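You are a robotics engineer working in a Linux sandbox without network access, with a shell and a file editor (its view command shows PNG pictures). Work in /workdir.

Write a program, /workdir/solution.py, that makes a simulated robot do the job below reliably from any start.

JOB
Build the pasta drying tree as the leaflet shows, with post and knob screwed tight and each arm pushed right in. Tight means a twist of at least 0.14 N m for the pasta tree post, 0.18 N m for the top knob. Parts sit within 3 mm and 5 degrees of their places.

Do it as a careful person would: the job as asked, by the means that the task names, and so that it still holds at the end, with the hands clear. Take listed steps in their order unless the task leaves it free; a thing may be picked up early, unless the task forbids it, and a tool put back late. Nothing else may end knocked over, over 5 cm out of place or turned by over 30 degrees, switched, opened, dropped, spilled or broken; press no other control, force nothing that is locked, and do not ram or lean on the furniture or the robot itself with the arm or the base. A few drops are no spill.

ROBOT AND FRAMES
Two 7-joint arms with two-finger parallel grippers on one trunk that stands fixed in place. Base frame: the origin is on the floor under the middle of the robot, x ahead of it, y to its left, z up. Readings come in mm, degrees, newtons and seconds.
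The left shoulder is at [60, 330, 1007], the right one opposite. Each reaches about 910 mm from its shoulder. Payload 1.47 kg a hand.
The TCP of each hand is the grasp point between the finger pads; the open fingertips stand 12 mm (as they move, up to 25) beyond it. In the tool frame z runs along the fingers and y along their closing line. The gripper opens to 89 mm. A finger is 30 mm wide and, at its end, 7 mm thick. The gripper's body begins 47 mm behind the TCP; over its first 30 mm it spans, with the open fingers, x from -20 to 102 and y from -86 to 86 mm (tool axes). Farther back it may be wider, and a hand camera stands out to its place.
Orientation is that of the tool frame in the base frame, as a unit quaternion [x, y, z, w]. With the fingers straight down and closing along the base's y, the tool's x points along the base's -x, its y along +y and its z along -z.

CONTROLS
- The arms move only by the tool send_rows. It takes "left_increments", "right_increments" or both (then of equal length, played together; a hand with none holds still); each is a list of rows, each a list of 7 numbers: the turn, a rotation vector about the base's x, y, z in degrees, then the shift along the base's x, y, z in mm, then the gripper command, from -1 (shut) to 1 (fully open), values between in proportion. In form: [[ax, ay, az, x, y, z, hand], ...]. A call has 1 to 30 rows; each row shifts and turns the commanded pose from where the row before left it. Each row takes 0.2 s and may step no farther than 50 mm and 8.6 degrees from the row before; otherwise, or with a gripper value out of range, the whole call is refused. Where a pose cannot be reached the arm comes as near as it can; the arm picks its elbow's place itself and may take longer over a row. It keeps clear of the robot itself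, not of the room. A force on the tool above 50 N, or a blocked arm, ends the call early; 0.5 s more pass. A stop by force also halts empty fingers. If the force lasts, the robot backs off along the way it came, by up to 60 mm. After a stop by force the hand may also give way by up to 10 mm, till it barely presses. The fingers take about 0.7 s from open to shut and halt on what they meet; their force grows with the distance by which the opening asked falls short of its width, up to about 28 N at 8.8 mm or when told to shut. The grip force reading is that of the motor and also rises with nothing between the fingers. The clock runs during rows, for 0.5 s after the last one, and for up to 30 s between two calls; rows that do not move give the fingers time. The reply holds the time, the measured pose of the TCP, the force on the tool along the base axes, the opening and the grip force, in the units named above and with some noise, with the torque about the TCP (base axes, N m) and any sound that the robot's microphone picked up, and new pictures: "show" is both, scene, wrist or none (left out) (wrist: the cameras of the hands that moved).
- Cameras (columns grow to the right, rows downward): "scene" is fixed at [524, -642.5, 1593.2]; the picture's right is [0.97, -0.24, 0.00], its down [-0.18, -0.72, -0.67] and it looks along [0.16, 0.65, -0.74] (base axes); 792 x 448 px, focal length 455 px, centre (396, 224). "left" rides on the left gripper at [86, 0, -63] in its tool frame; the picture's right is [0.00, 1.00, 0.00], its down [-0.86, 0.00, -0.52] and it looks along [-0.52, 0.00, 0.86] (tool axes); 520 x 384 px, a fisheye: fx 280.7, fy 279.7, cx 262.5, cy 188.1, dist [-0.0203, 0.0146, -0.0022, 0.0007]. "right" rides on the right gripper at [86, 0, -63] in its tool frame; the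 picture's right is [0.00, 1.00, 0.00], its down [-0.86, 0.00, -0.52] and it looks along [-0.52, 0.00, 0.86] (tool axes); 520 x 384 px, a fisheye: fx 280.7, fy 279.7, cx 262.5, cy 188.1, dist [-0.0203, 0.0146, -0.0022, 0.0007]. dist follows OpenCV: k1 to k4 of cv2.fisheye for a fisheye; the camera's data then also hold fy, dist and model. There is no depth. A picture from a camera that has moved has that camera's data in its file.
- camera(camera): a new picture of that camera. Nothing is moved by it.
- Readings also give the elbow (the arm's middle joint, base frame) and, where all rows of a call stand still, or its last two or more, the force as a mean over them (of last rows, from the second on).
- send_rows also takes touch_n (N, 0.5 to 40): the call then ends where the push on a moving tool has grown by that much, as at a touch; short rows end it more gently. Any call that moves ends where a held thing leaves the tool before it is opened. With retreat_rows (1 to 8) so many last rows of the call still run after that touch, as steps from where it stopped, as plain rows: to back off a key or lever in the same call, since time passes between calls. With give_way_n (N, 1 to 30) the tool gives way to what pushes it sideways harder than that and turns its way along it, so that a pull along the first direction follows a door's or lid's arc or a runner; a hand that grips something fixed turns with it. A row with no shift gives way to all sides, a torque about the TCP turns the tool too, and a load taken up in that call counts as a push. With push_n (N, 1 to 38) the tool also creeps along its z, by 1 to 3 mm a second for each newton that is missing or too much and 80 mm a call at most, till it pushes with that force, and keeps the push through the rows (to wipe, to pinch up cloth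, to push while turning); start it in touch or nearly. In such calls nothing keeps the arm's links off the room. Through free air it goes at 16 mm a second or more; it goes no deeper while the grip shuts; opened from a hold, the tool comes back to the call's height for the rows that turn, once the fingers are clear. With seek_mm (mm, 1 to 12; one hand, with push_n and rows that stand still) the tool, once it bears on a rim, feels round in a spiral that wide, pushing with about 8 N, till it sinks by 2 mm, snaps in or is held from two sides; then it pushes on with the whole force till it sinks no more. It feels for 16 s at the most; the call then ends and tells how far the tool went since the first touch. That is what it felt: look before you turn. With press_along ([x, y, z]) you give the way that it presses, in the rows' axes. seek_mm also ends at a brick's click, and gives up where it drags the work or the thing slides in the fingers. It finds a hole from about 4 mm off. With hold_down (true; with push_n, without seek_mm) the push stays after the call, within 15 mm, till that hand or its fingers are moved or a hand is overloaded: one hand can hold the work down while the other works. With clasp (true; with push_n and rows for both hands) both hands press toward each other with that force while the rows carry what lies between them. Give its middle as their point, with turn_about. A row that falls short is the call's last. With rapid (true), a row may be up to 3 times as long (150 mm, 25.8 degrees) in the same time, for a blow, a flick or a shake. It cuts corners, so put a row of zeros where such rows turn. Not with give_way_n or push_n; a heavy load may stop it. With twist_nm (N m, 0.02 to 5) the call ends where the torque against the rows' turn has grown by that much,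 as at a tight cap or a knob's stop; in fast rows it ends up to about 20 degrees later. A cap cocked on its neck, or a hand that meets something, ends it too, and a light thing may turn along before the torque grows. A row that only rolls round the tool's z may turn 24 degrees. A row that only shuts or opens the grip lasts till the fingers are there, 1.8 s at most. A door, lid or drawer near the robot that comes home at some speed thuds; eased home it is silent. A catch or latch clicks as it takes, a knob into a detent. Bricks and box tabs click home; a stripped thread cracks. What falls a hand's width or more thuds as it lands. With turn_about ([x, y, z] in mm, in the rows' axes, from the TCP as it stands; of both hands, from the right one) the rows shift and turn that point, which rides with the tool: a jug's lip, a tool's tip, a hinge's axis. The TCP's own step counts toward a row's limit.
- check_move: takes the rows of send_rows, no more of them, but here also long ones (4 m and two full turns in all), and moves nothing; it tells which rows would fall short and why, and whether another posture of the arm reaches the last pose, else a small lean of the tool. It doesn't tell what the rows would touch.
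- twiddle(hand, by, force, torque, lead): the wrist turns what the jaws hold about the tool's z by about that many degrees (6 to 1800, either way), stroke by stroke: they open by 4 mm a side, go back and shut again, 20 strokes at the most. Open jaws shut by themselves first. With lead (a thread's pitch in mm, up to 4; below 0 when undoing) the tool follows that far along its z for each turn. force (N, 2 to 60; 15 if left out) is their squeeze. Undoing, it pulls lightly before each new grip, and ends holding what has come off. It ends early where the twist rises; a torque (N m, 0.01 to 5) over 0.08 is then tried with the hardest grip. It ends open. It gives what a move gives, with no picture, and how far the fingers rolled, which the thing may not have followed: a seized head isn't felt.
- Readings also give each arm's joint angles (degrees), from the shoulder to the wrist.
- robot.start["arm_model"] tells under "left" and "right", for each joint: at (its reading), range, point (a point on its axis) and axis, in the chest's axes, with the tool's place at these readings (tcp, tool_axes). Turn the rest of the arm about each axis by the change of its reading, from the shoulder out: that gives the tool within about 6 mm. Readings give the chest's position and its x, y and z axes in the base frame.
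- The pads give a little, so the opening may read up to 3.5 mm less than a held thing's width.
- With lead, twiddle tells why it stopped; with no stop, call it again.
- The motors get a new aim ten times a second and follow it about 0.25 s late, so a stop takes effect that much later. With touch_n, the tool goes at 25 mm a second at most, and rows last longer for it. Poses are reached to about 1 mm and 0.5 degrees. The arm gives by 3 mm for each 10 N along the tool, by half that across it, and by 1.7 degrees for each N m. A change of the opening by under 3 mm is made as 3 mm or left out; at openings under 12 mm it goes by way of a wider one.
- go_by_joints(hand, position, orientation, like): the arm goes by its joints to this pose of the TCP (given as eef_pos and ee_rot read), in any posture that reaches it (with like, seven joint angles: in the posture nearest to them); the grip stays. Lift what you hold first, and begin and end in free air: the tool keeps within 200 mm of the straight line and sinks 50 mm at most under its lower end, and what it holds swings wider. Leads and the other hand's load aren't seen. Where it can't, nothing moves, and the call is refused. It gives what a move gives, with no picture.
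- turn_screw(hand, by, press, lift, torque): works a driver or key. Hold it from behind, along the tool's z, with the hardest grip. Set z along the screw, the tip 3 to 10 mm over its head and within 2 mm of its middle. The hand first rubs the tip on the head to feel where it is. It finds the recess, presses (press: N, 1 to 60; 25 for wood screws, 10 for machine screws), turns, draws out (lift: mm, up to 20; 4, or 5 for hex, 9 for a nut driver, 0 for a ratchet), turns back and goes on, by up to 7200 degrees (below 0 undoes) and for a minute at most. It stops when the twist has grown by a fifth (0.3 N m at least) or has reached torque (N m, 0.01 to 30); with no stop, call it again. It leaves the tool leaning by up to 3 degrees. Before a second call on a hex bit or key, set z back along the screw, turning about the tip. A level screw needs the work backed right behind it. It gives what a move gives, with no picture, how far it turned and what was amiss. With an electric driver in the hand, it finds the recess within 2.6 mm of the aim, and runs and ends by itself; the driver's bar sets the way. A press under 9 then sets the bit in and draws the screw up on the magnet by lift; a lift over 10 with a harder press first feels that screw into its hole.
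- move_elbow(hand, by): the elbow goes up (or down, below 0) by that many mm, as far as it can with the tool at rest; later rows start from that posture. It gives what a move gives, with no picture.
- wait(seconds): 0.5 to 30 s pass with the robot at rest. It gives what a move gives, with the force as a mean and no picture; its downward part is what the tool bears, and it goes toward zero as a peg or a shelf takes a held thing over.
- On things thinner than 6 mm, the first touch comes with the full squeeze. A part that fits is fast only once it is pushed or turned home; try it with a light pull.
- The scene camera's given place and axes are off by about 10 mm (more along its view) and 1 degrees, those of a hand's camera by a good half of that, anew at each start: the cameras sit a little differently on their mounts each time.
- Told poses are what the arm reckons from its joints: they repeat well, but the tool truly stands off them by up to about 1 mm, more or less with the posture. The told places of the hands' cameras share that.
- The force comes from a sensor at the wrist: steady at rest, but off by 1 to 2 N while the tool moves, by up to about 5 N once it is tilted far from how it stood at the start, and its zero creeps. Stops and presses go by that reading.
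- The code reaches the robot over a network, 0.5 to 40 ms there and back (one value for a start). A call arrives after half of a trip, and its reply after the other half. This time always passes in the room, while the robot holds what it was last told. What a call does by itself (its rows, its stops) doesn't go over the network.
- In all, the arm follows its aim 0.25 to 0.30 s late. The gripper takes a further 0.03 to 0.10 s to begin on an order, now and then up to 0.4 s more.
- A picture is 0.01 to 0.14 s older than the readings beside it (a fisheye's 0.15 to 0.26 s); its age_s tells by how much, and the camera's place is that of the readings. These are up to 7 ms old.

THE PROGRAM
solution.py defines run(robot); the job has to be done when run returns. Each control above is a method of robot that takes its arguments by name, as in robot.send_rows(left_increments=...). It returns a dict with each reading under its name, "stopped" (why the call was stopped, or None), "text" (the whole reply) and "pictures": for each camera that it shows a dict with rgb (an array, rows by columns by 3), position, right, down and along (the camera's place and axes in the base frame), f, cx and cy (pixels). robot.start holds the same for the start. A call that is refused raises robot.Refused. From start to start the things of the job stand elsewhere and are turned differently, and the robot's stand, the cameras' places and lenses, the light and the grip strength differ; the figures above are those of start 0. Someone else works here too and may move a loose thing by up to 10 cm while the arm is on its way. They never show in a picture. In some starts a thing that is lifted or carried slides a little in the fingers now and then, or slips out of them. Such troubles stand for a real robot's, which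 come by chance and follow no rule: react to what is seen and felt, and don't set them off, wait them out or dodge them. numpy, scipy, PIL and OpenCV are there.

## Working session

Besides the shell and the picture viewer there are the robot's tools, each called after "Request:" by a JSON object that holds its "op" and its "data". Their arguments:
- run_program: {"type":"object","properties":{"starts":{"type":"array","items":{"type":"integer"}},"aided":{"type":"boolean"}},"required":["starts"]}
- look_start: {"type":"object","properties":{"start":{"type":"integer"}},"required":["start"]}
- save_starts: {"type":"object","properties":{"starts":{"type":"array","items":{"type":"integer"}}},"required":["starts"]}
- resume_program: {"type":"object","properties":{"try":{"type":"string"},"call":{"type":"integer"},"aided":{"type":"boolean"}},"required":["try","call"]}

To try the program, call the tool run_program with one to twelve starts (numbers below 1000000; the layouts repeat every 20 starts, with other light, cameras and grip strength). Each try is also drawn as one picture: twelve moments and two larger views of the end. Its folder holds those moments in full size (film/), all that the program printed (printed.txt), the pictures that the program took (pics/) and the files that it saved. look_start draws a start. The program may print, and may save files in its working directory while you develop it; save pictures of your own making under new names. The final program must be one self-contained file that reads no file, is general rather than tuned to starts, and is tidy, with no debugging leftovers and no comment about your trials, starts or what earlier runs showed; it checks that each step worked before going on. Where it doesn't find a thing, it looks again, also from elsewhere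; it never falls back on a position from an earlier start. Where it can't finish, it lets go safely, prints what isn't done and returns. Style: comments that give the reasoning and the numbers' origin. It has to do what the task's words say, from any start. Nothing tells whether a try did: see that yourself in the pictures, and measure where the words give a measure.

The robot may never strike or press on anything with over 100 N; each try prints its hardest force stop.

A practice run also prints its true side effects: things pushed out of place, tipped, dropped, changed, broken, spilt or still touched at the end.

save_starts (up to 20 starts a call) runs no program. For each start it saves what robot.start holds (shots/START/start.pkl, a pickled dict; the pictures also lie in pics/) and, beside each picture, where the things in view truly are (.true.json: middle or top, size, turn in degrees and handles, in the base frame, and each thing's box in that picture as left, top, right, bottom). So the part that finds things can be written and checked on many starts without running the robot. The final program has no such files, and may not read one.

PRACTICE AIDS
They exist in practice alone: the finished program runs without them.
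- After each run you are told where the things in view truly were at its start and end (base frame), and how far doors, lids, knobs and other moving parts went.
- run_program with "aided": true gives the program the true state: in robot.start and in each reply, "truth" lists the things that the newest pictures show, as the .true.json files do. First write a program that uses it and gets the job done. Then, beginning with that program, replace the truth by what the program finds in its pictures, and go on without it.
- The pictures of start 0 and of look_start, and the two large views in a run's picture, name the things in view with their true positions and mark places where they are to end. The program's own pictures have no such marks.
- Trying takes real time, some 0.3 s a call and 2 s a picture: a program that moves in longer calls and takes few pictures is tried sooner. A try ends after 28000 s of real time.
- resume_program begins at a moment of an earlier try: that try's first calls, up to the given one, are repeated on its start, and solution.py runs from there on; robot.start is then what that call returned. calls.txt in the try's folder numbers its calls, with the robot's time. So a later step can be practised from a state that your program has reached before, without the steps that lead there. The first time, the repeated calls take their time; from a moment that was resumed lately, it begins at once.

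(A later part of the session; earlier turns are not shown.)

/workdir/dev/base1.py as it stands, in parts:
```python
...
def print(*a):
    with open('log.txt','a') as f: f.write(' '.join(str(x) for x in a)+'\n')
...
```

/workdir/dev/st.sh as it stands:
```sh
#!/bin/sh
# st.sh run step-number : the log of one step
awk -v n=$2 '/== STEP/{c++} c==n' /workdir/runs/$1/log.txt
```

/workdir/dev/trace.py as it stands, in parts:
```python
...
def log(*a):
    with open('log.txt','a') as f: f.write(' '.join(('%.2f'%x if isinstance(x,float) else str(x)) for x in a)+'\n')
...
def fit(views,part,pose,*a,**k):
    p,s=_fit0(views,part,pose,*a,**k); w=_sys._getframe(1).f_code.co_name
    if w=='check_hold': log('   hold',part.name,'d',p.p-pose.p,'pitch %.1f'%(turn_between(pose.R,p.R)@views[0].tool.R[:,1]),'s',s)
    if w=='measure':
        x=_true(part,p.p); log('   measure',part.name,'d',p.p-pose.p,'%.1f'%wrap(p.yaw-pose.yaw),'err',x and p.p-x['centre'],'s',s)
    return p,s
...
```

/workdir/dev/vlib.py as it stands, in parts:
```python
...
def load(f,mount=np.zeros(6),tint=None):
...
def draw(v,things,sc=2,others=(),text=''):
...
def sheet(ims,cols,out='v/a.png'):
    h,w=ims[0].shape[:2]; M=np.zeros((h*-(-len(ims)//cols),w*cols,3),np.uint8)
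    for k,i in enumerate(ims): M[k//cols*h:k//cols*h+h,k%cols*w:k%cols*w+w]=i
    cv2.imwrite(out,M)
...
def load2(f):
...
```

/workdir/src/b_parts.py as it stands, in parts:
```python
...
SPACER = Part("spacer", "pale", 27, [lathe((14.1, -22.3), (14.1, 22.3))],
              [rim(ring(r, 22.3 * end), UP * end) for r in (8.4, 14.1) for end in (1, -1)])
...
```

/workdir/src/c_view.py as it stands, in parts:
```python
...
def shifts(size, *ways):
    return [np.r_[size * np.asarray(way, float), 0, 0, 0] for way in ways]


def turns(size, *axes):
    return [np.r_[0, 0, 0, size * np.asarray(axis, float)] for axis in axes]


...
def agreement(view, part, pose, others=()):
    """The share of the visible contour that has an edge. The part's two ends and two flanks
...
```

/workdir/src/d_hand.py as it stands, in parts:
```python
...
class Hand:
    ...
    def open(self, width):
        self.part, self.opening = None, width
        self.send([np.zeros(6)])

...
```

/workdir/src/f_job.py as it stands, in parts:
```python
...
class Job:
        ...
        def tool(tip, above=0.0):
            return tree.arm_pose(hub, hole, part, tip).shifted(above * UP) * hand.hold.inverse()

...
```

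Request:
{"op": "run_program", "data": {"starts": [1,2,5,6], "aided": true}}

```text
start 1: the program ran to its end; ended at 567 s after 367 calls; force stops 0; side effects: pasta spacer is still touched; picture: runs/020_start1/film.png
truly, at the start (base frame, mm): pasta tree foot middle [724.0, 62.0, 761.0], turned -99.0 degrees; six-sided hub middle [646.0, -181.0, 757.0], turned -90.0 degrees; long drying arm middle [744.0, 474.0, 761.0], turned -2.0 degrees; long drying arm middle [743.0, 439.0, 761.0], turned -2.0 degrees; long drying arm middle [741.0, 404.0, 761.0], turned -2.0 degrees; long drying arm middle [740.0, 369.0, 761.0], turned -2.0 degrees; long drying arm middle [739.0, 334.0, 761.0], turned -2.0 degrees; long drying arm middle [738.0, 299.0, 761.0], turned -2.0 degrees; square hub middle [746.0, -180.0, 757.0], turned -90.0 degrees; short drying arm middle [682.0, -276.0, 761.0], turned 0.0 degrees; short drying arm middle [682.0, -311.0, 761.0], turned 0.0 degrees; short drying arm middle [683.0, -346.0, 761.0], turned 0.0 degrees; short drying arm middle [683.0, -381.0, 761.0], turned 0.0 degrees; spacer sleeve middle [841.0, -179.0, 766.0], turned -90.0 degrees; pasta tree post middle [736.0, 253.0, 766.0], turned -92.0 degrees; top knob middle [842.0, -269.0, 761.0], turned -90.0 degrees
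truly, at the end (base frame, mm): pasta tree foot middle [723.0, 62.0, 761.0], turned -99.0 degrees; six-sided hub middle [723.0, 62.0, 931.0], turned -59.0 degrees; long drying arm middle [744.0, 474.0, 761.0], turned -2.0 degrees; long drying arm middle [743.0, 439.0, 761.0], turned -2.0 degrees; long drying arm middle [741.0, 404.0, 761.0], turned -2.0 degrees; long drying arm middle [740.0, 369.0, 761.0], turned -2.0 degrees; long drying arm middle [739.0, 334.0, 761.0], turned -2.0 degrees; long drying arm middle [738.0, 299.0, 761.0], turned -2.0 degrees; square hub middle [746.0, -180.0, 757.0], turned -90.0 degrees; short drying arm middle [682.0, -276.0, 761.0], turned 0.0 degrees; short drying arm middle [682.0, -311.0, 761.0], turned 0.0 degrees; short drying arm middle [683.0, -346.0, 761.0], turned 0.0 degrees; short drying arm middle [683.0, -381.0, 761.0], turned 0.0 degrees; spacer sleeve middle [726.0, 63.0, 1049.0], turned -72.0 degrees; pasta tree post middle [723.0, 62.0, 898.0], turned -93.0 degrees; top knob middle [842.0, -269.0, 761.0], turned -90.0 degrees
Not finished: the spacer didn't go on

start 2: the program ran to its end; ended at 319 s after 227 calls; force stops 0; side effects: pasta post is still touched; pasta long hub is still touched; picture: runs/020_start2/film.png
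truly, at the start (base frame, mm): pasta tree foot middle [689.0, 38.0, 761.0], turned -92.0 degrees; six-sided hub middle [595.0, -165.0, 757.0], turned -90.0 degrees; long drying arm middle [679.0, 480.0, 761.0], turned 4.0 degrees; long drying arm middle [682.0, 445.0, 761.0], turned 4.0 degrees; long drying arm middle [685.0, 410.0, 761.0], turned 4.0 degrees; long drying arm middle [687.0, 375.0, 761.0], turned 4.0 degrees; long drying arm middle [690.0, 341.0, 761.0], turned 4.0 degrees; long drying arm middle [692.0, 306.0, 761.0], turned 4.0 degrees; square hub middle [695.0, -165.0, 757.0], turned -90.0 degrees; short drying arm middle [630.0, -261.0, 761.0], turned 0.0 degrees; short drying arm middle [630.0, -296.0, 761.0], turned 0.0 degrees; short drying arm middle [630.0, -331.0, 761.0], turned 0.0 degrees; short drying arm middle [630.0, -366.0, 761.0], turned 0.0 degrees; spacer sleeve middle [790.0, -165.0, 766.0], turned -90.0 degrees; pasta tree post middle [696.0, 260.0, 766.0], turned -86.0 degrees; top knob middle [790.0, -255.0, 761.0], turned -90.0 degrees
truly, at the end (base frame, mm): pasta tree foot middle [689.0, 38.0, 761.0], turned -93.0 degrees; six-sided hub middle [689.0, 39.0, 938.0], turned -59.0 degrees; long drying arm middle [679.0, 480.0, 761.0], turned 4.0 degrees; long drying arm middle [682.0, 445.0, 761.0], turned 4.0 degrees; long drying arm middle [685.0, 410.0, 761.0], turned 4.0 degrees; long drying arm middle [687.0, 375.0, 761.0], turned 4.0 degrees; long drying arm middle [690.0, 340.0, 761.0], turned 4.0 degrees; long drying arm middle [692.0, 305.0, 761.0], turned 4.0 degrees; square hub middle [695.0, -165.0, 757.0], turned -90.0 degrees; short drying arm middle [630.0, -261.0, 761.0], turned 0.0 degrees; short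 drying arm middle [630.0, -296.0, 761.0], turned 0.0 degrees; short drying arm middle [630.0, -331.0, 761.0], turned 0.0 degrees; short drying arm middle [630.0, -366.0, 761.0], turned 0.0 degrees; spacer sleeve middle [790.0, -165.0, 766.0], turned -90.0 degrees; pasta tree post middle [689.0, 38.0, 898.0], turned -102.0 degrees; top knob middle [790.0, -255.0, 761.0], turned -90.0 degrees
Not finished: the six-sided hub didn't go on

start 5: the program ran to its end; ended at 89 s after 71 calls; force stops 0; side effects: pasta post is still touched; picture: runs/020_start5/film.png
truly, at the start (base frame, mm): pasta tree foot middle [648.0, 33.0, 761.0], turned -95.0 degrees; six-sided hub middle [586.0, -176.0, 757.0], turned -90.0 degrees; long drying arm middle [686.0, 462.0, 761.0], turned 1.0 degrees; long drying arm middle [686.0, 427.0, 761.0], turned 1.0 degrees; long drying arm middle [687.0, 392.0, 761.0], turned 1.0 degrees; long drying arm middle [687.0, 357.0, 761.0], turned 1.0 degrees; long drying arm middle [688.0, 322.0, 761.0], turned 1.0 degrees; long drying arm middle [689.0, 287.0, 761.0], turned 1.0 degrees; square hub middle [686.0, -175.0, 757.0], turned -90.0 degrees; short drying arm middle [622.0, -271.0, 761.0], turned 0.0 degrees; short drying arm middle [622.0, -306.0, 761.0], turned 0.0 degrees; short drying arm middle [622.0, -341.0, 761.0], turned 0.0 degrees; short drying arm middle [623.0, -376.0, 761.0], turned 0.0 degrees; spacer sleeve middle [781.0, -174.0, 766.0], turned -90.0 degrees; pasta tree post middle [689.0, 241.0, 766.0], turned -89.0 degrees; top knob middle [782.0, -264.0, 761.0], turned -90.0 degrees
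truly, at the end (base frame, mm): pasta tree foot middle [648.0, 33.0, 761.0], turned -95.0 degrees; six-sided hub middle [586.0, -176.0, 757.0], turned -90.0 degrees; long drying arm middle [686.0, 462.0, 761.0], turned 1.0 degrees; long drying arm middle [686.0, 427.0, 761.0], turned 1.0 degrees; long drying arm middle [687.0, 392.0, 761.0], turned 1.0 degrees; long drying arm middle [687.0, 357.0, 761.0], turned 1.0 degrees; long drying arm middle [688.0, 322.0, 761.0], turned 1.0 degrees; long drying arm middle [689.0, 287.0, 761.0], turned 1.0 degrees; square hub middle [686.0, -175.0, 757.0], turned -90.0 degrees; short drying arm middle [622.0, -271.0, 761.0], turned 0.0 degrees; short drying arm middle [622.0, -306.0, 761.0], turned 0.0 degrees; short drying arm middle [622.0, -341.0, 761.0], turned 0.0 degrees; short drying arm middle [623.0, -376.0, 761.0], turned 0.0 degrees; spacer sleeve middle [781.0, -174.0, 766.0], turned -90.0 degrees; pasta tree post middle [648.0, 34.0, 909.0], turned -114.0 degrees; top knob middle [782.0, -264.0, 761.0], turned -90.0 degrees
Not finished: the post didn't go on

start 6: the program ran to its end; ended at 486 s after 338 calls; force stops 0; side effects: pasta short hub is still touched; picture: runs/020_start6/film.png
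truly, at the start (base frame, mm): pasta tree foot middle [733.0, -90.0, 761.0], turned -91.0 degrees; six-sided hub middle [652.0, -266.0, 757.0], turned -90.0 degrees; long drying arm middle [735.0, 389.0, 761.0], turned 2.0 degrees; long drying arm middle [736.0, 354.0, 761.0], turned 2.0 degrees; long drying arm middle [737.0, 319.0, 761.0], turned 2.0 degrees; long drying arm middle [739.0, 284.0, 761.0], turned 2.0 degrees; long drying arm middle [740.0, 249.0, 761.0], turned 2.0 degrees; long drying arm middle [741.0, 214.0, 761.0], turned 2.0 degrees; square hub middle [752.0, -265.0, 757.0], turned -90.0 degrees; short drying arm middle [687.0, -361.0, 761.0], turned 0.0 degrees; short drying arm middle [687.0, -396.0, 761.0], turned 0.0 degrees; short drying arm middle [687.0, -431.0, 761.0], turned 0.0 degrees; short drying arm middle [687.0, -466.0, 761.0], turned 0.0 degrees; spacer sleeve middle [847.0, -265.0, 766.0], turned -90.0 degrees; pasta tree post middle [742.0, 168.0, 766.0], turned -88.0 degrees; top knob middle [847.0, -355.0, 761.0], turned -90.0 degrees
truly, at the end (base frame, mm): pasta tree foot middle [731.0, -89.0, 761.0], turned -89.0 degrees; six-sided hub middle [731.0, -90.0, 931.0], turned -70.0 degrees; long drying arm middle [735.0, 389.0, 761.0], turned 2.0 degrees; long drying arm middle [736.0, 354.0, 761.0], turned 2.0 degrees; long drying arm middle [737.0, 319.0, 761.0], turned 2.0 degrees; long drying arm middle [739.0, 284.0, 761.0], turned 2.0 degrees; long drying arm middle [740.0, 249.0, 761.0], turned 2.0 degrees; long drying arm middle [741.0, 214.0, 761.0], turned 2.0 degrees; square hub middle [750.0, -264.0, 1021.0], turned -89.0 degrees; short drying arm middle [687.0, -361.0, 761.0], turned 0.0 degrees; short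 drying arm middle [687.0, -396.0, 761.0], turned 0.0 degrees; short drying arm middle [687.0, -431.0, 761.0], turned 0.0 degrees; short drying arm middle [687.0, -466.0, 761.0], turned 0.0 degrees; spacer sleeve middle [731.0, -89.0, 967.0], turned -75.0 degrees; pasta tree post middle [731.0, -89.0, 898.0], turned -103.0 degrees; top knob middle [847.0, -355.0, 761.0], turned -90.0 degrees
Not finished: the right hand fell short of its aim
```

```bash
cd /workdir; cat > dev/tl.sh <<'E'
#!/bin/sh
# tl.sh run lines : the end of a log, short
grep -vE "take.move" /workdir/runs/$1/log.txt | tail -$2 | sed 's/stopped in row/row/; s/ (.* hand): the force on the tool changed/ touch/' | cut -c1-${3:-160}
E
chmod +x dev/tl.sh; for s in 1 2 5; do echo "--- $s"; dev/tl.sh 020_start$s 14; done; echo --- 6; dev/tl.sh 020_start6 7
```

```text
--- 1
   rise.move r t557 [ 841.1 -179.8 1079.9] az11.2 F [-2.3  0.3  1.1] Tz-0.08 g27.2 J 28 43 -30 58 29 43 -13 
   thread.move r t560 [ 663.4   25.9 1070.4] az30.3 F [-2.5  0.2  1.6] Tz-0.14 g27.2 J 57 20 -31 94 18 28 -11 
LOOK 038_thread t561 call 362
   held-true [ 0.2 -0.   0.8] ztop [1036.0, 1081.0] tilt 1 yaw -72.00
   TRUE foot [723  62 761] y-99 t0; six- [723  62 931] y-59 t0; spac [ 663   26 1058] y-72 t1; post [723  62 898] y-93 t0;
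   hold spacer d [-3.1 -1.9 -2. ] pitch -8.6 s 0.99
   locate True by [-0.3  0.1] 0.0 err [ 0.6 -0.5] -0.3 s 0.73
   thread.move r t562 [ 725.1   62.4 1072.7] az30.1 F [-2.6  0.3  1.7] Tz-0.18 g27.2 J 50 32 -24 81 25 21 -15 
   thread.move r t563 [ 725.1   62.6 1073.8] az30.6 F [-2.7  0.6  1.4] Tz-0.22 g27.2 J 49 31 -24 81 26 22 -16 
   thread.move r t564 [ 725.    62.4 1072.8] az30.7 F [-2.7  0.6  1.6] Tz-0.22 g27.2 J 49 31 -23 81 26 21 -17 
   lower.feel r t565 [ 724.6   62.  1062.3] az30.7 F [-3.5  0.5  1.1] Tz-0.24 g27.2 J 48 32 -22 82 27 19 -17 STOP row 4 touch
   lower.feel r t566 [ 724.5   61.8 1062.1] az30.7 F [-2.4  0.2  0.8] Tz-0.17 g27.2 J 48 32 -22 82 26 20 -17 STOP row 2 touch
SETBACK the spacer didn't go on
END cpu 5.17 calls 367
--- 2
   take.shut_on r t303 [ 595.6 -165.3  773.1] az-0.4 F [-0.7  0.4 -0.7] Tz-0.04 g55.9 J -19 32 36 123 -118 25 118 
   take.shift r t305 [ 595.2 -164.4  827.3] az-0.4 F [-0.7  0.5 -1.4] Tz-0.06 g55.9 J -20 23 37 125 -105 20 108 
   rise.move r t307 [ 595.3 -164.7 1075.5] az-0.4 F [-0.4  0.1 -1. ] Tz-0.03 g55.9 J -19 -10 37 124 -13 27 30 
   thread.move r t309 [ 629.8    3.2 1065.4] az30.2 F [-0.2  0.2 -1.1] Tz-0.01 g55.9 J -13 14 46 105 -21 25 14 
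LOOK 026_thread t310 call 224
   held-true [ 0.4 -0.8  0.7] ztop [1035.0, 1062.0] tilt 0 yaw -60.00
   TRUE foot [689  38 761] y-93 t0; six- [ 629    3 1048] y-60 t0; post [689  38 898] y-102 t0;
   hold six-sided hub d [-0.4 -0.3  0. ] pitch -2.4 s 0.63
   locate True by [-0.  -0.3] 0.0 err [ 0.7 -0.3] False s 0.95
   thread.move r t312 [ 689.7   37.5 1064.9] az30.6 F [-0.1 -0.1 -1.3] Tz0.01 g55.9 J -1 28 39 85 -31 33 17 
   lower.feel r t317 [689.7  38.4 956.2] az30.6 F [-0.2 -0.6 -0.2] Tz0.03 g55.9 J 3 33 30 93 -39 19 26 STOP row 23 (right hand): the force on the tool change
   lower.feel r t318 [689.6  38.3 954.7] az30.6 F [-1.1 -0.5 -1.9] Tz0.00 g55.9 J 4 34 30 94 -39 18 26 STOP row 1 touch
SETBACK the six-sided hub didn't go on
END cpu 3.65 calls 227
--- 5
   take.shut_on l t76 [657.4 240.2 773.8] az0.7 F [-0.3  0.2  0. ] Tz0.03 g25.5 J -14 43 28 92 -24 50 24 
   take.shift l t77 [656.7 240.9 828.8] az0.8 F [-0.2  0.1 -0.8] Tz0.01 g25.5 J -15 38 29 91 -21 56 22 
   set_post.move l t79 [616.5 240.8 929.5] az0.8 F [ 0.  0. -1.] Tz0.01 g25.5 J -25 10 36 120 -17 33 23 
   set_post.move l t83 [543.4  84.9 912.9] az-26.9 F [ 0.4  0.5 -0.8] Tz-0.08 g25.5 J 71 59 -47 141 12 -90 40 
LOOK 014_set_post t83 call 68
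   held-true [ 0.6 -0.3 -0.2] ztop [815.0, 1075.0] tilt 1 yaw -114.00
   TRUE foot [648  33 761] y-95 t0; post [550  82 945] y-114 t1;
   hold post d [ 5.3 -2.7 -3.8] pitch 0.1 s 0.40
   locate True by [0.1 0.5] 0.0 err [0.5 0.8] False s 0.98
   set_post.move l t86 [641.7  37.7 884.5] az-26.8 F [ 0.2  0.3 -0.8] Tz-0.04 g25.5 J 63 69 -46 116 12 -76 40 
   lower.feel l t87 [641.2  37.1 877.6] az-26.8 F [0.  0.3 0. ] Tz-0.07 g25.5 J 63 70 -45 115 13 -77 40 STOP row 2 touch 
   lower.feel l t88 [641.   37.1 876.9] az-26.8 F [-0.4 -0.1 -0.8] Tz-0.07 g25.5 J 63 70 -45 115 13 -77 40 STOP row 4 touch 
SETBACK the post didn't go on
END cpu 1.99 calls 71
--- 6
LOOK 039_take t480 call 335
   refit square hub s 0.86 moved [0.4 0.1 0. ] err [-0.1 -0.3  0. ]
   take.shut_on r t481 [ 751.3 -265.1  773.2] az0.3 F [ 0.2 -0.8  0.2] Tz0.07 g54.1 J 32 62 -52 83 -86 -32 119 
   take.shift r t483 [ 751.5 -264.7  828.8] az0.3 F [ 0.1 -0.6 -0.1] Tz0.05 g54.1 J 34 60 -58 78 -97 -37 132 
   rise.move r t485 [ 749.8 -265.  1036.9] az0.6 F [ 0.6 -0.5 -1. ] Tz0.04 g54.1 J 16 62 -75 23 -108 -69 171  right hand out of reach, approached as far as the 
SETBACK the right hand fell short of its aim
END cpu 5.74 calls 338
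```

```bash
cd /workdir && grep -E "STEP|NEAR|FAR|CAL|measure" runs/020_start*/log.txt | cut -c9-150; dev/st.sh 020_start1 3 | grep -E "swing|TRUE" | cut -c1-150 | awk 'NR<=8 || NR>16'
```

```text
_start1/log.txt:== STEP get_ready call 0 t 0.00
_start1/log.txt:   CAL [0.3, -1.81, -9.72, -0.57, -0.06, -0.02] [724.3  61.1 740. ] s 0.85 [724.0, 62.0, 761.0]
_start1/log.txt:   CAL [1.28, -0.33, -0.82, 0.03, 0.13, 0.05] [724.   61.6 740. ] s 0.84 [724.0, 62.0, 761.0]
_start1/log.txt:== STEP set_post call 40 t 51.10
_start1/log.txt:   measure post d [ 1.6 -0.6 -1.1] 0.0 err [ 1.3 -0.3 -1.1] s 0.92
_start1/log.txt:== STEP screw post 4 0.16 call 73 t 91.30
_start1/log.txt:   measure post d [ 1.8 -0.8 -1.3] 0.0 err [ 2.1 -1.  -1.3] s 0.88
_start1/log.txt:== STEP thread six-sided hub call 306 t 489.00
_start1/log.txt:   measure six-sided hub d [-0.2 -0.   0.5] 0.0 err [ 0.6 -0.6  0.5] s 0.95
_start1/log.txt:== STEP thread spacer call 339 t 533.90
_start2/log.txt:== STEP get_ready call 0 t 0.00
_start2/log.txt:   CAL [-4.1, -0.95, -6.18, -0.35, -0.28, 0.37] [689.9  36.8 740. ] s 0.85 [689.0, 38.0, 761.0]
_start2/log.txt:   CAL [-10.57, -1.43, -1.4, -0.25, -0.18, 0.6] [689.2  37.6 740. ] s 0.80 [689.0, 38.0, 761.0]
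_start2/log.txt:== STEP set_post call 41 t 53.70
_start2/log.txt:   measure post d [ 1.6 -1.  -1.8] 0.0 err [ 1.8 -0.2 -1.8] s 0.94
_start2/log.txt:== STEP screw post 4 0.16 call 75 t 96.90
_start2/log.txt:   measure post d [ 0.8  0.5 -0.6] 0.0 err [ 1.5  0.5 -0.6] s 0.80
_start2/log.txt:== STEP thread six-sided hub call 199 t 282.70
_start5/log.txt:== STEP get_ready call 0 t 0.00
_start5/log.txt:   CAL [-0.23, 3.31, -14.87, 0.11, 0.02, -0.18] [648.4  32.8 740. ] s 0.85 [648.0, 33.0, 761.0]
_start5/log.txt:   CAL [-1.05, -4.22, 1.13, -0.47, 0.29, -0.49] [648.4  33.3 740. ] s 0.72 [648.0, 33.0, 761.0]
_start5/log.txt:== STEP set_post call 45 t 53.70
_start6/log.txt:== STEP get_ready call 0 t 0.00
_start6/log.txt:   CAL [1.37, 2.69, -6.64, 0.18, -0.09, 0.04] [732.6 -90.8 740. ] s 0.82 [733.0, -90.0, 761.0]
_start6/log.txt:   CAL [3.81, -4.19, 10.03, -0.42, 0.22, 0.23] [732.3 -90.4 740. ] s 0.78 [733.0, -90.0, 761.0]
_start6/log.txt:== STEP set_post call 39 t 45.10
_start6/log.txt:   measure post d [ 1.4 -0.8 -1.1] 0.0 err [ 0.6 -0.6 -1.1] s 0.89
_start6/log.txt:== STEP screw post 4 0.16 call 72 t 85.60
_start6/log.txt:   measure post d [ 2.1  0.8 -1.8] 0.0 err [ 1.6  0.2 -1.8] s 0.93
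_start6/log.txt:== STEP thread six-sided hub call 260 t 382.30
_start6/log.txt:   measure six-sided hub d [ 0.3 -0.  -0. ] -0.2 err [ 0.2 -0.4 -0. ] s 0.89
_start6/log.txt:== STEP thread spacer call 291 t 424.00
_start6/log.txt:   measure spacer d [ 0.4  0.7 -0.2] 0.0 err [ 0.3  0.1 -0.7] s 0.93
_start6/log.txt:== STEP thread square hub call 319 t 461.80
   TRUE foot [724  61 761] y-99 t0; post [724  61 903] y-108 t0;
   stroke.swing l t106 [ 724.    61.1 1005.2] az-37.7 F [-0.1  0.9  1.2] Tz0.02 g15.7 J 16 26 5 89 14 31 -27 STOP stopped in row 10 (left hand): the t
   TRUE foot [724  61 761] y-99 t0; post [724  61 903] y176 t0;
   stroke.swing l t122 [ 724.2   61.3 1004.8] az-51.7 F [-1.3 -0.5  3.5] Tz0.11 g16.0 J 7 28 13 84 20 38 -46 
   stroke.swing l t128 [ 723.9   61.1 1004.6] az-82.0 F [-0.6 -0.4  2.8] Tz0.10 g16.0 J 0 42 21 62 19 64 -73 
   stroke.swing l t140 [ 723.8   61.5 1004.3] az-27.3 F [-0.1  0.8  1.2] Tz0.01 g15.7 J 20 25 0 92 6 27 -10 STOP stopped in row 9 (left hand): the tor
   TRUE foot [724  62 761] y-99 t0; post [724  62 902] y51 t0;
   stroke.swing l t153 [ 724.1   61.5 1004.6] az-51.7 F [-1.1 -0.4  2.9] Tz0.09 g15.7 J 5 29 16 85 18 38 -45 
   stroke.swing l t229 [ 724.    61.4 1004.3] az-81.9 F [-1.  -0.4  3.4] Tz0.10 g15.7 J -3 43 28 62 14 63 -71 
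   stroke.swing l t241 [ 723.6   61.8 1003.7] az-25.7 F [-0.5  0.   1.1] Tz-0.02 g15.7 J 17 25 5 92 0 27 -4 STOP stopped in row 9 (left hand): the tor
   TRUE foot [724  62 761] y-99 t0; post [724  62 901] y42 t0;
   stroke.swing l t259 [ 724.    61.9 1003.4] az-51.8 F [-1.  -0.3  2.7] Tz0.08 g16.0 J 0 29 22 85 13 37 -43 
   stroke.swing l t265 [ 724.    61.8 1003.3] az-82.2 F [-0.6 -0.8  2.9] Tz0.09 g16.0 J -4 43 30 62 12 63 -70 
   stroke.swing l t277 [ 724.1   62.6 1003.5] az-28.0 F [-1.2 -0.8  0.7] Tz-0.02 g15.7 J 14 25 8 91 1 28 -8 STOP stopped in row 10 (left hand): the to
   TRUE foot [724  62 761] y-99 t0; post [724  62 901] y-84 t0;
   stroke.swing l t291 [ 723.5   62.1 1003.5] az-52.1 F [-1.1 -0.5  2.9] Tz0.09 g16.0 J 0 30 23 85 12 37 -42 
   stroke.swing l t297 [ 723.7   62.2 1003.5] az-81.9 F [-0.7 -1.   3.1] Tz0.07 g16.0 J -5 43 31 62 11 63 -70 
   stroke.swing l t308 [ 724.4   61.9 1004.1] az-16.1 F [-0.3  0.4  1.4] Tz-0.03 g16.0 J 22 25 0 91 -7 28 12 STOP stopped in row 8 (left hand): the to
   TRUE foot [724  62 761] y-99 t0; post [724  62 900] y161 t0;
   stroke.swing l t322 [ 723.9   61.8 1003.4] az-52.0 F [-0.4  0.2  2.9] Tz0.06 g15.7 J -1 30 24 85 11 37 -42 
   stroke.swing l t329 [ 723.8   61.9 1003.3] az-82.2 F [-0.4 -1.   2.9] Tz0.08 g15.7 J -5 44 32 61 10 63 -69 
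   stroke.swing l t340 [ 723.7   61.8 1003.2] az-27.7 F [0.3 0.5 1.1] Tz-0.01 g16.0 J 13 25 9 91 0 28 -6 STOP stopped in row 9 (left hand): the torque
   TRUE foot [724  62 761] y-99 t0; post [724  62 900] y37 t0;
   stroke.swing l t355 [ 723.2   62.6 1003.2] az-51.6 F [-0.9 -0.8  3.1] Tz0.08 g15.7 J -2 30 25 86 10 37 -41 
   stroke.swing l t361 [ 723.7   62.8 1003.1] az-81.7 F [-1.1 -1.   2.5] Tz0.09 g15.7 J -6 44 33 63 9 62 -69 
   stroke.swing l t375 [ 723.4   61.8 1002.8] az-30.1 F [-0.1  0.3  1.2] Tz-0.01 g15.7 J 10 25 12 92 0 27 -10 STOP stopped in row 9 (left hand): the t
   TRUE foot [724  62 761] y-99 t0; post [724  62 899] y-90 t0;
   stroke.swing l t390 [ 723.6   62.1 1003.8] az-51.6 F [-1.  -1.   3.2] Tz0.09 g15.7 J -2 30 26 85 10 37 -41 
   stroke.swing l t396 [ 723.7   62.1 1003.7] az-81.5 F [-1.  -1.6  2.7] Tz0.06 g15.7 J -7 44 34 63 9 62 -68 
   stroke.swing l t407 [ 723.5   62.2 1002.8] az-20.7 F [ 0.3 -0.1  1.1] Tz-0.02 g15.7 J 17 25 5 92 -6 27 5 STOP stopped in row 8 (left hand): the tor
   TRUE foot [724  62 761] y-99 t0; post [724  62 899] y151 t0;
   stroke.swing l t421 [ 723.6   61.7 1002.2] az-52.0 F [-0.8  1.   3.3] Tz0.10 g15.7 J -2 30 26 85 9 37 -40 
   stroke.swing l t428 [ 723.5   61.9 1002.1] az-81.8 F [-0.4 -0.5  2.5] Tz0.08 g15.7 J -7 44 35 63 8 62 -68 
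   stroke.swing l t439 [ 723.5   62.  1002.9] az-17.4 F [ 0.3 -0.2  1.8] Tz0.00 g15.7 J 19 25 3 92 -8 27 11 STOP stopped in row 8 (left hand): the tor
   TRUE foot [724  62 761] y-99 t0; post [724  62 899] y36 t0;
   stroke.swing l t454 [ 723.1   62.1 1002.6] az-51.9 F [-0.5 -0.4  3.1] Tz0.09 g15.7 J -3 30 27 86 9 36 -41 
   stroke.swing l t460 [ 723.4   62.5 1002.5] az-81.9 F [-0.2 -1.4  3. ] Tz0.06 g15.7 J -7 44 35 63 8 62 -69 
   stroke.swing l t472 [ 723.1   62.1 1002.8] az-20.7 F [0.  0.5 0.9] Tz-0.06 g15.7 J 17 25 5 92 -6 27 6 STOP stopped in row 8 (left hand): the torque
   TRUE foot [723  62 761] y-99 t0; post [723  62 898] y-82 t0;
   stroke.swing l t483 [ 723.4   62.1 1002.1] az-35.6 F [ 0.2 -0.2  1.4] Tz-0.04 g15.7 J 6 26 17 91 2 29 -18 STOP stopped in row 14 (left hand): the t
   TRUE foot [723  62 761] y-99 t0; post [723  62 898] y-93 t0;
```

```bash
cd /workdir && ls runs/020_start2/film runs/020_start2/pics | tr '\n' ' '; python - <<'E'
exec(open('dev/vlib.py').read())
s=pickle.load(open('shots/0/start.pkl','rb'))
m=s['arm_model']['left']; print([j['range'] for j in (m['joints'] if 'joints' in m else m)] if not isinstance(m,dict) or 'joints' in m else m)
ims=[]
v=load2('runs/020_start1/038'); ims.append(draw(v,v.load,2.5)[250:850,350:950])
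p,s=fit([v],*v.load[0],shifts(2,v.tool.R[:,0],v.tool.R[:,2])+turns(2,v.tool.R[:,1]),11); ims.append(draw(v,[(SPACER,p)],2.5)[250:850,350:950]); print(agreement(v,*v.load[0]),s)
v=load2('runs/020_start5/014'); ims.append(cv2.resize(draw(v,v.load,2.5)[:,170:1130],(600,600)))
F=cv2.imread('runs/020_start2/film.png'); print(F.shape)
sheet(ims,3)
E
```

```text
runs/020_start2/film: 00_0s.png 01_20s.png 02_45s.png 03_63s.png 04_81s.png 05_104s.png 06_125s.png 07_159s.png 08_190s.png 09_225s.png 10_280s.png 11_319s.png  runs/020_start2/pics: 000_left.json 000_left.png 000_right.json 000_right.png 000_scene.json 000_scene.png 008_right.json 008_right.png 013_right.json 013_right.png 018_right.json 018_right.png 021_right.json 021_right.png 026_right.json 026_right.png 032_left.json 032_left.png 036_left.json 036_left.png 041_left.json 041_left.png 044_left.json 044_left.png 049_left.json 049_left.png 054_left.json 054_left.png 058_left.json 058_left.png 068_left.json 068_left.png 076_left.json 076_left.png 090_left.json 090_left.png 098_right.json 098_right.png 112_right.json 112_right.png 143_right.json 143_right.png 173_right.json 173_right.png 202_right.json 202_right.png 222_right.json 222_right.png 233_right.json 233_right.png 238_right.json 238_right.png 242_right.json 242_right.png 252_right.json 252_right.png 259_right.json 259_right.png {'at': [-41.07, -14.51, -5.2, 126.34, -1.37, 68.02, 134.37], 'range': [[-175.0, 175.0], [-116.0, 118.0], [-175.0, 175.0], [-3.0, 181.0], [-175.0, 175.0], [-95.0, 178.0], [-175.0, 175.0]], 'point': [[60.0, 330.0, 0.0], [60.0, 330.0, 0.0], [4.7, 281.8, 283.7], [39.7, 318.6, 296.8], [281.0, 567.6, 241.0], [281.0, 567.6, 241.0], [334.3, 622.0, 144.2]], 'axis': [[0.0, 0.0, -1.0], [-0.657, 0.7539, 0.0], [0.1889, 0.1646, -0.9681], [-0.7204, 0.6932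, -0.0227], [-0.6495, -0.6628, 0.3726], [-0.7144, 0.6998, -0.0004], [-0.0016, -0.001, 1.0]], 'slides': [False, False, False, False, False, False, False], 'tcp': [334.6, 622.1, -5.6], 'tool_axes': [[-1.0, 0.0007, -0.0016], [0.0007, 1.0, 0.001], [0.0016, 0.001, -1.0]]}
0.9195402298850575 0.9941520467836257
(1000, 1280, 3)
```

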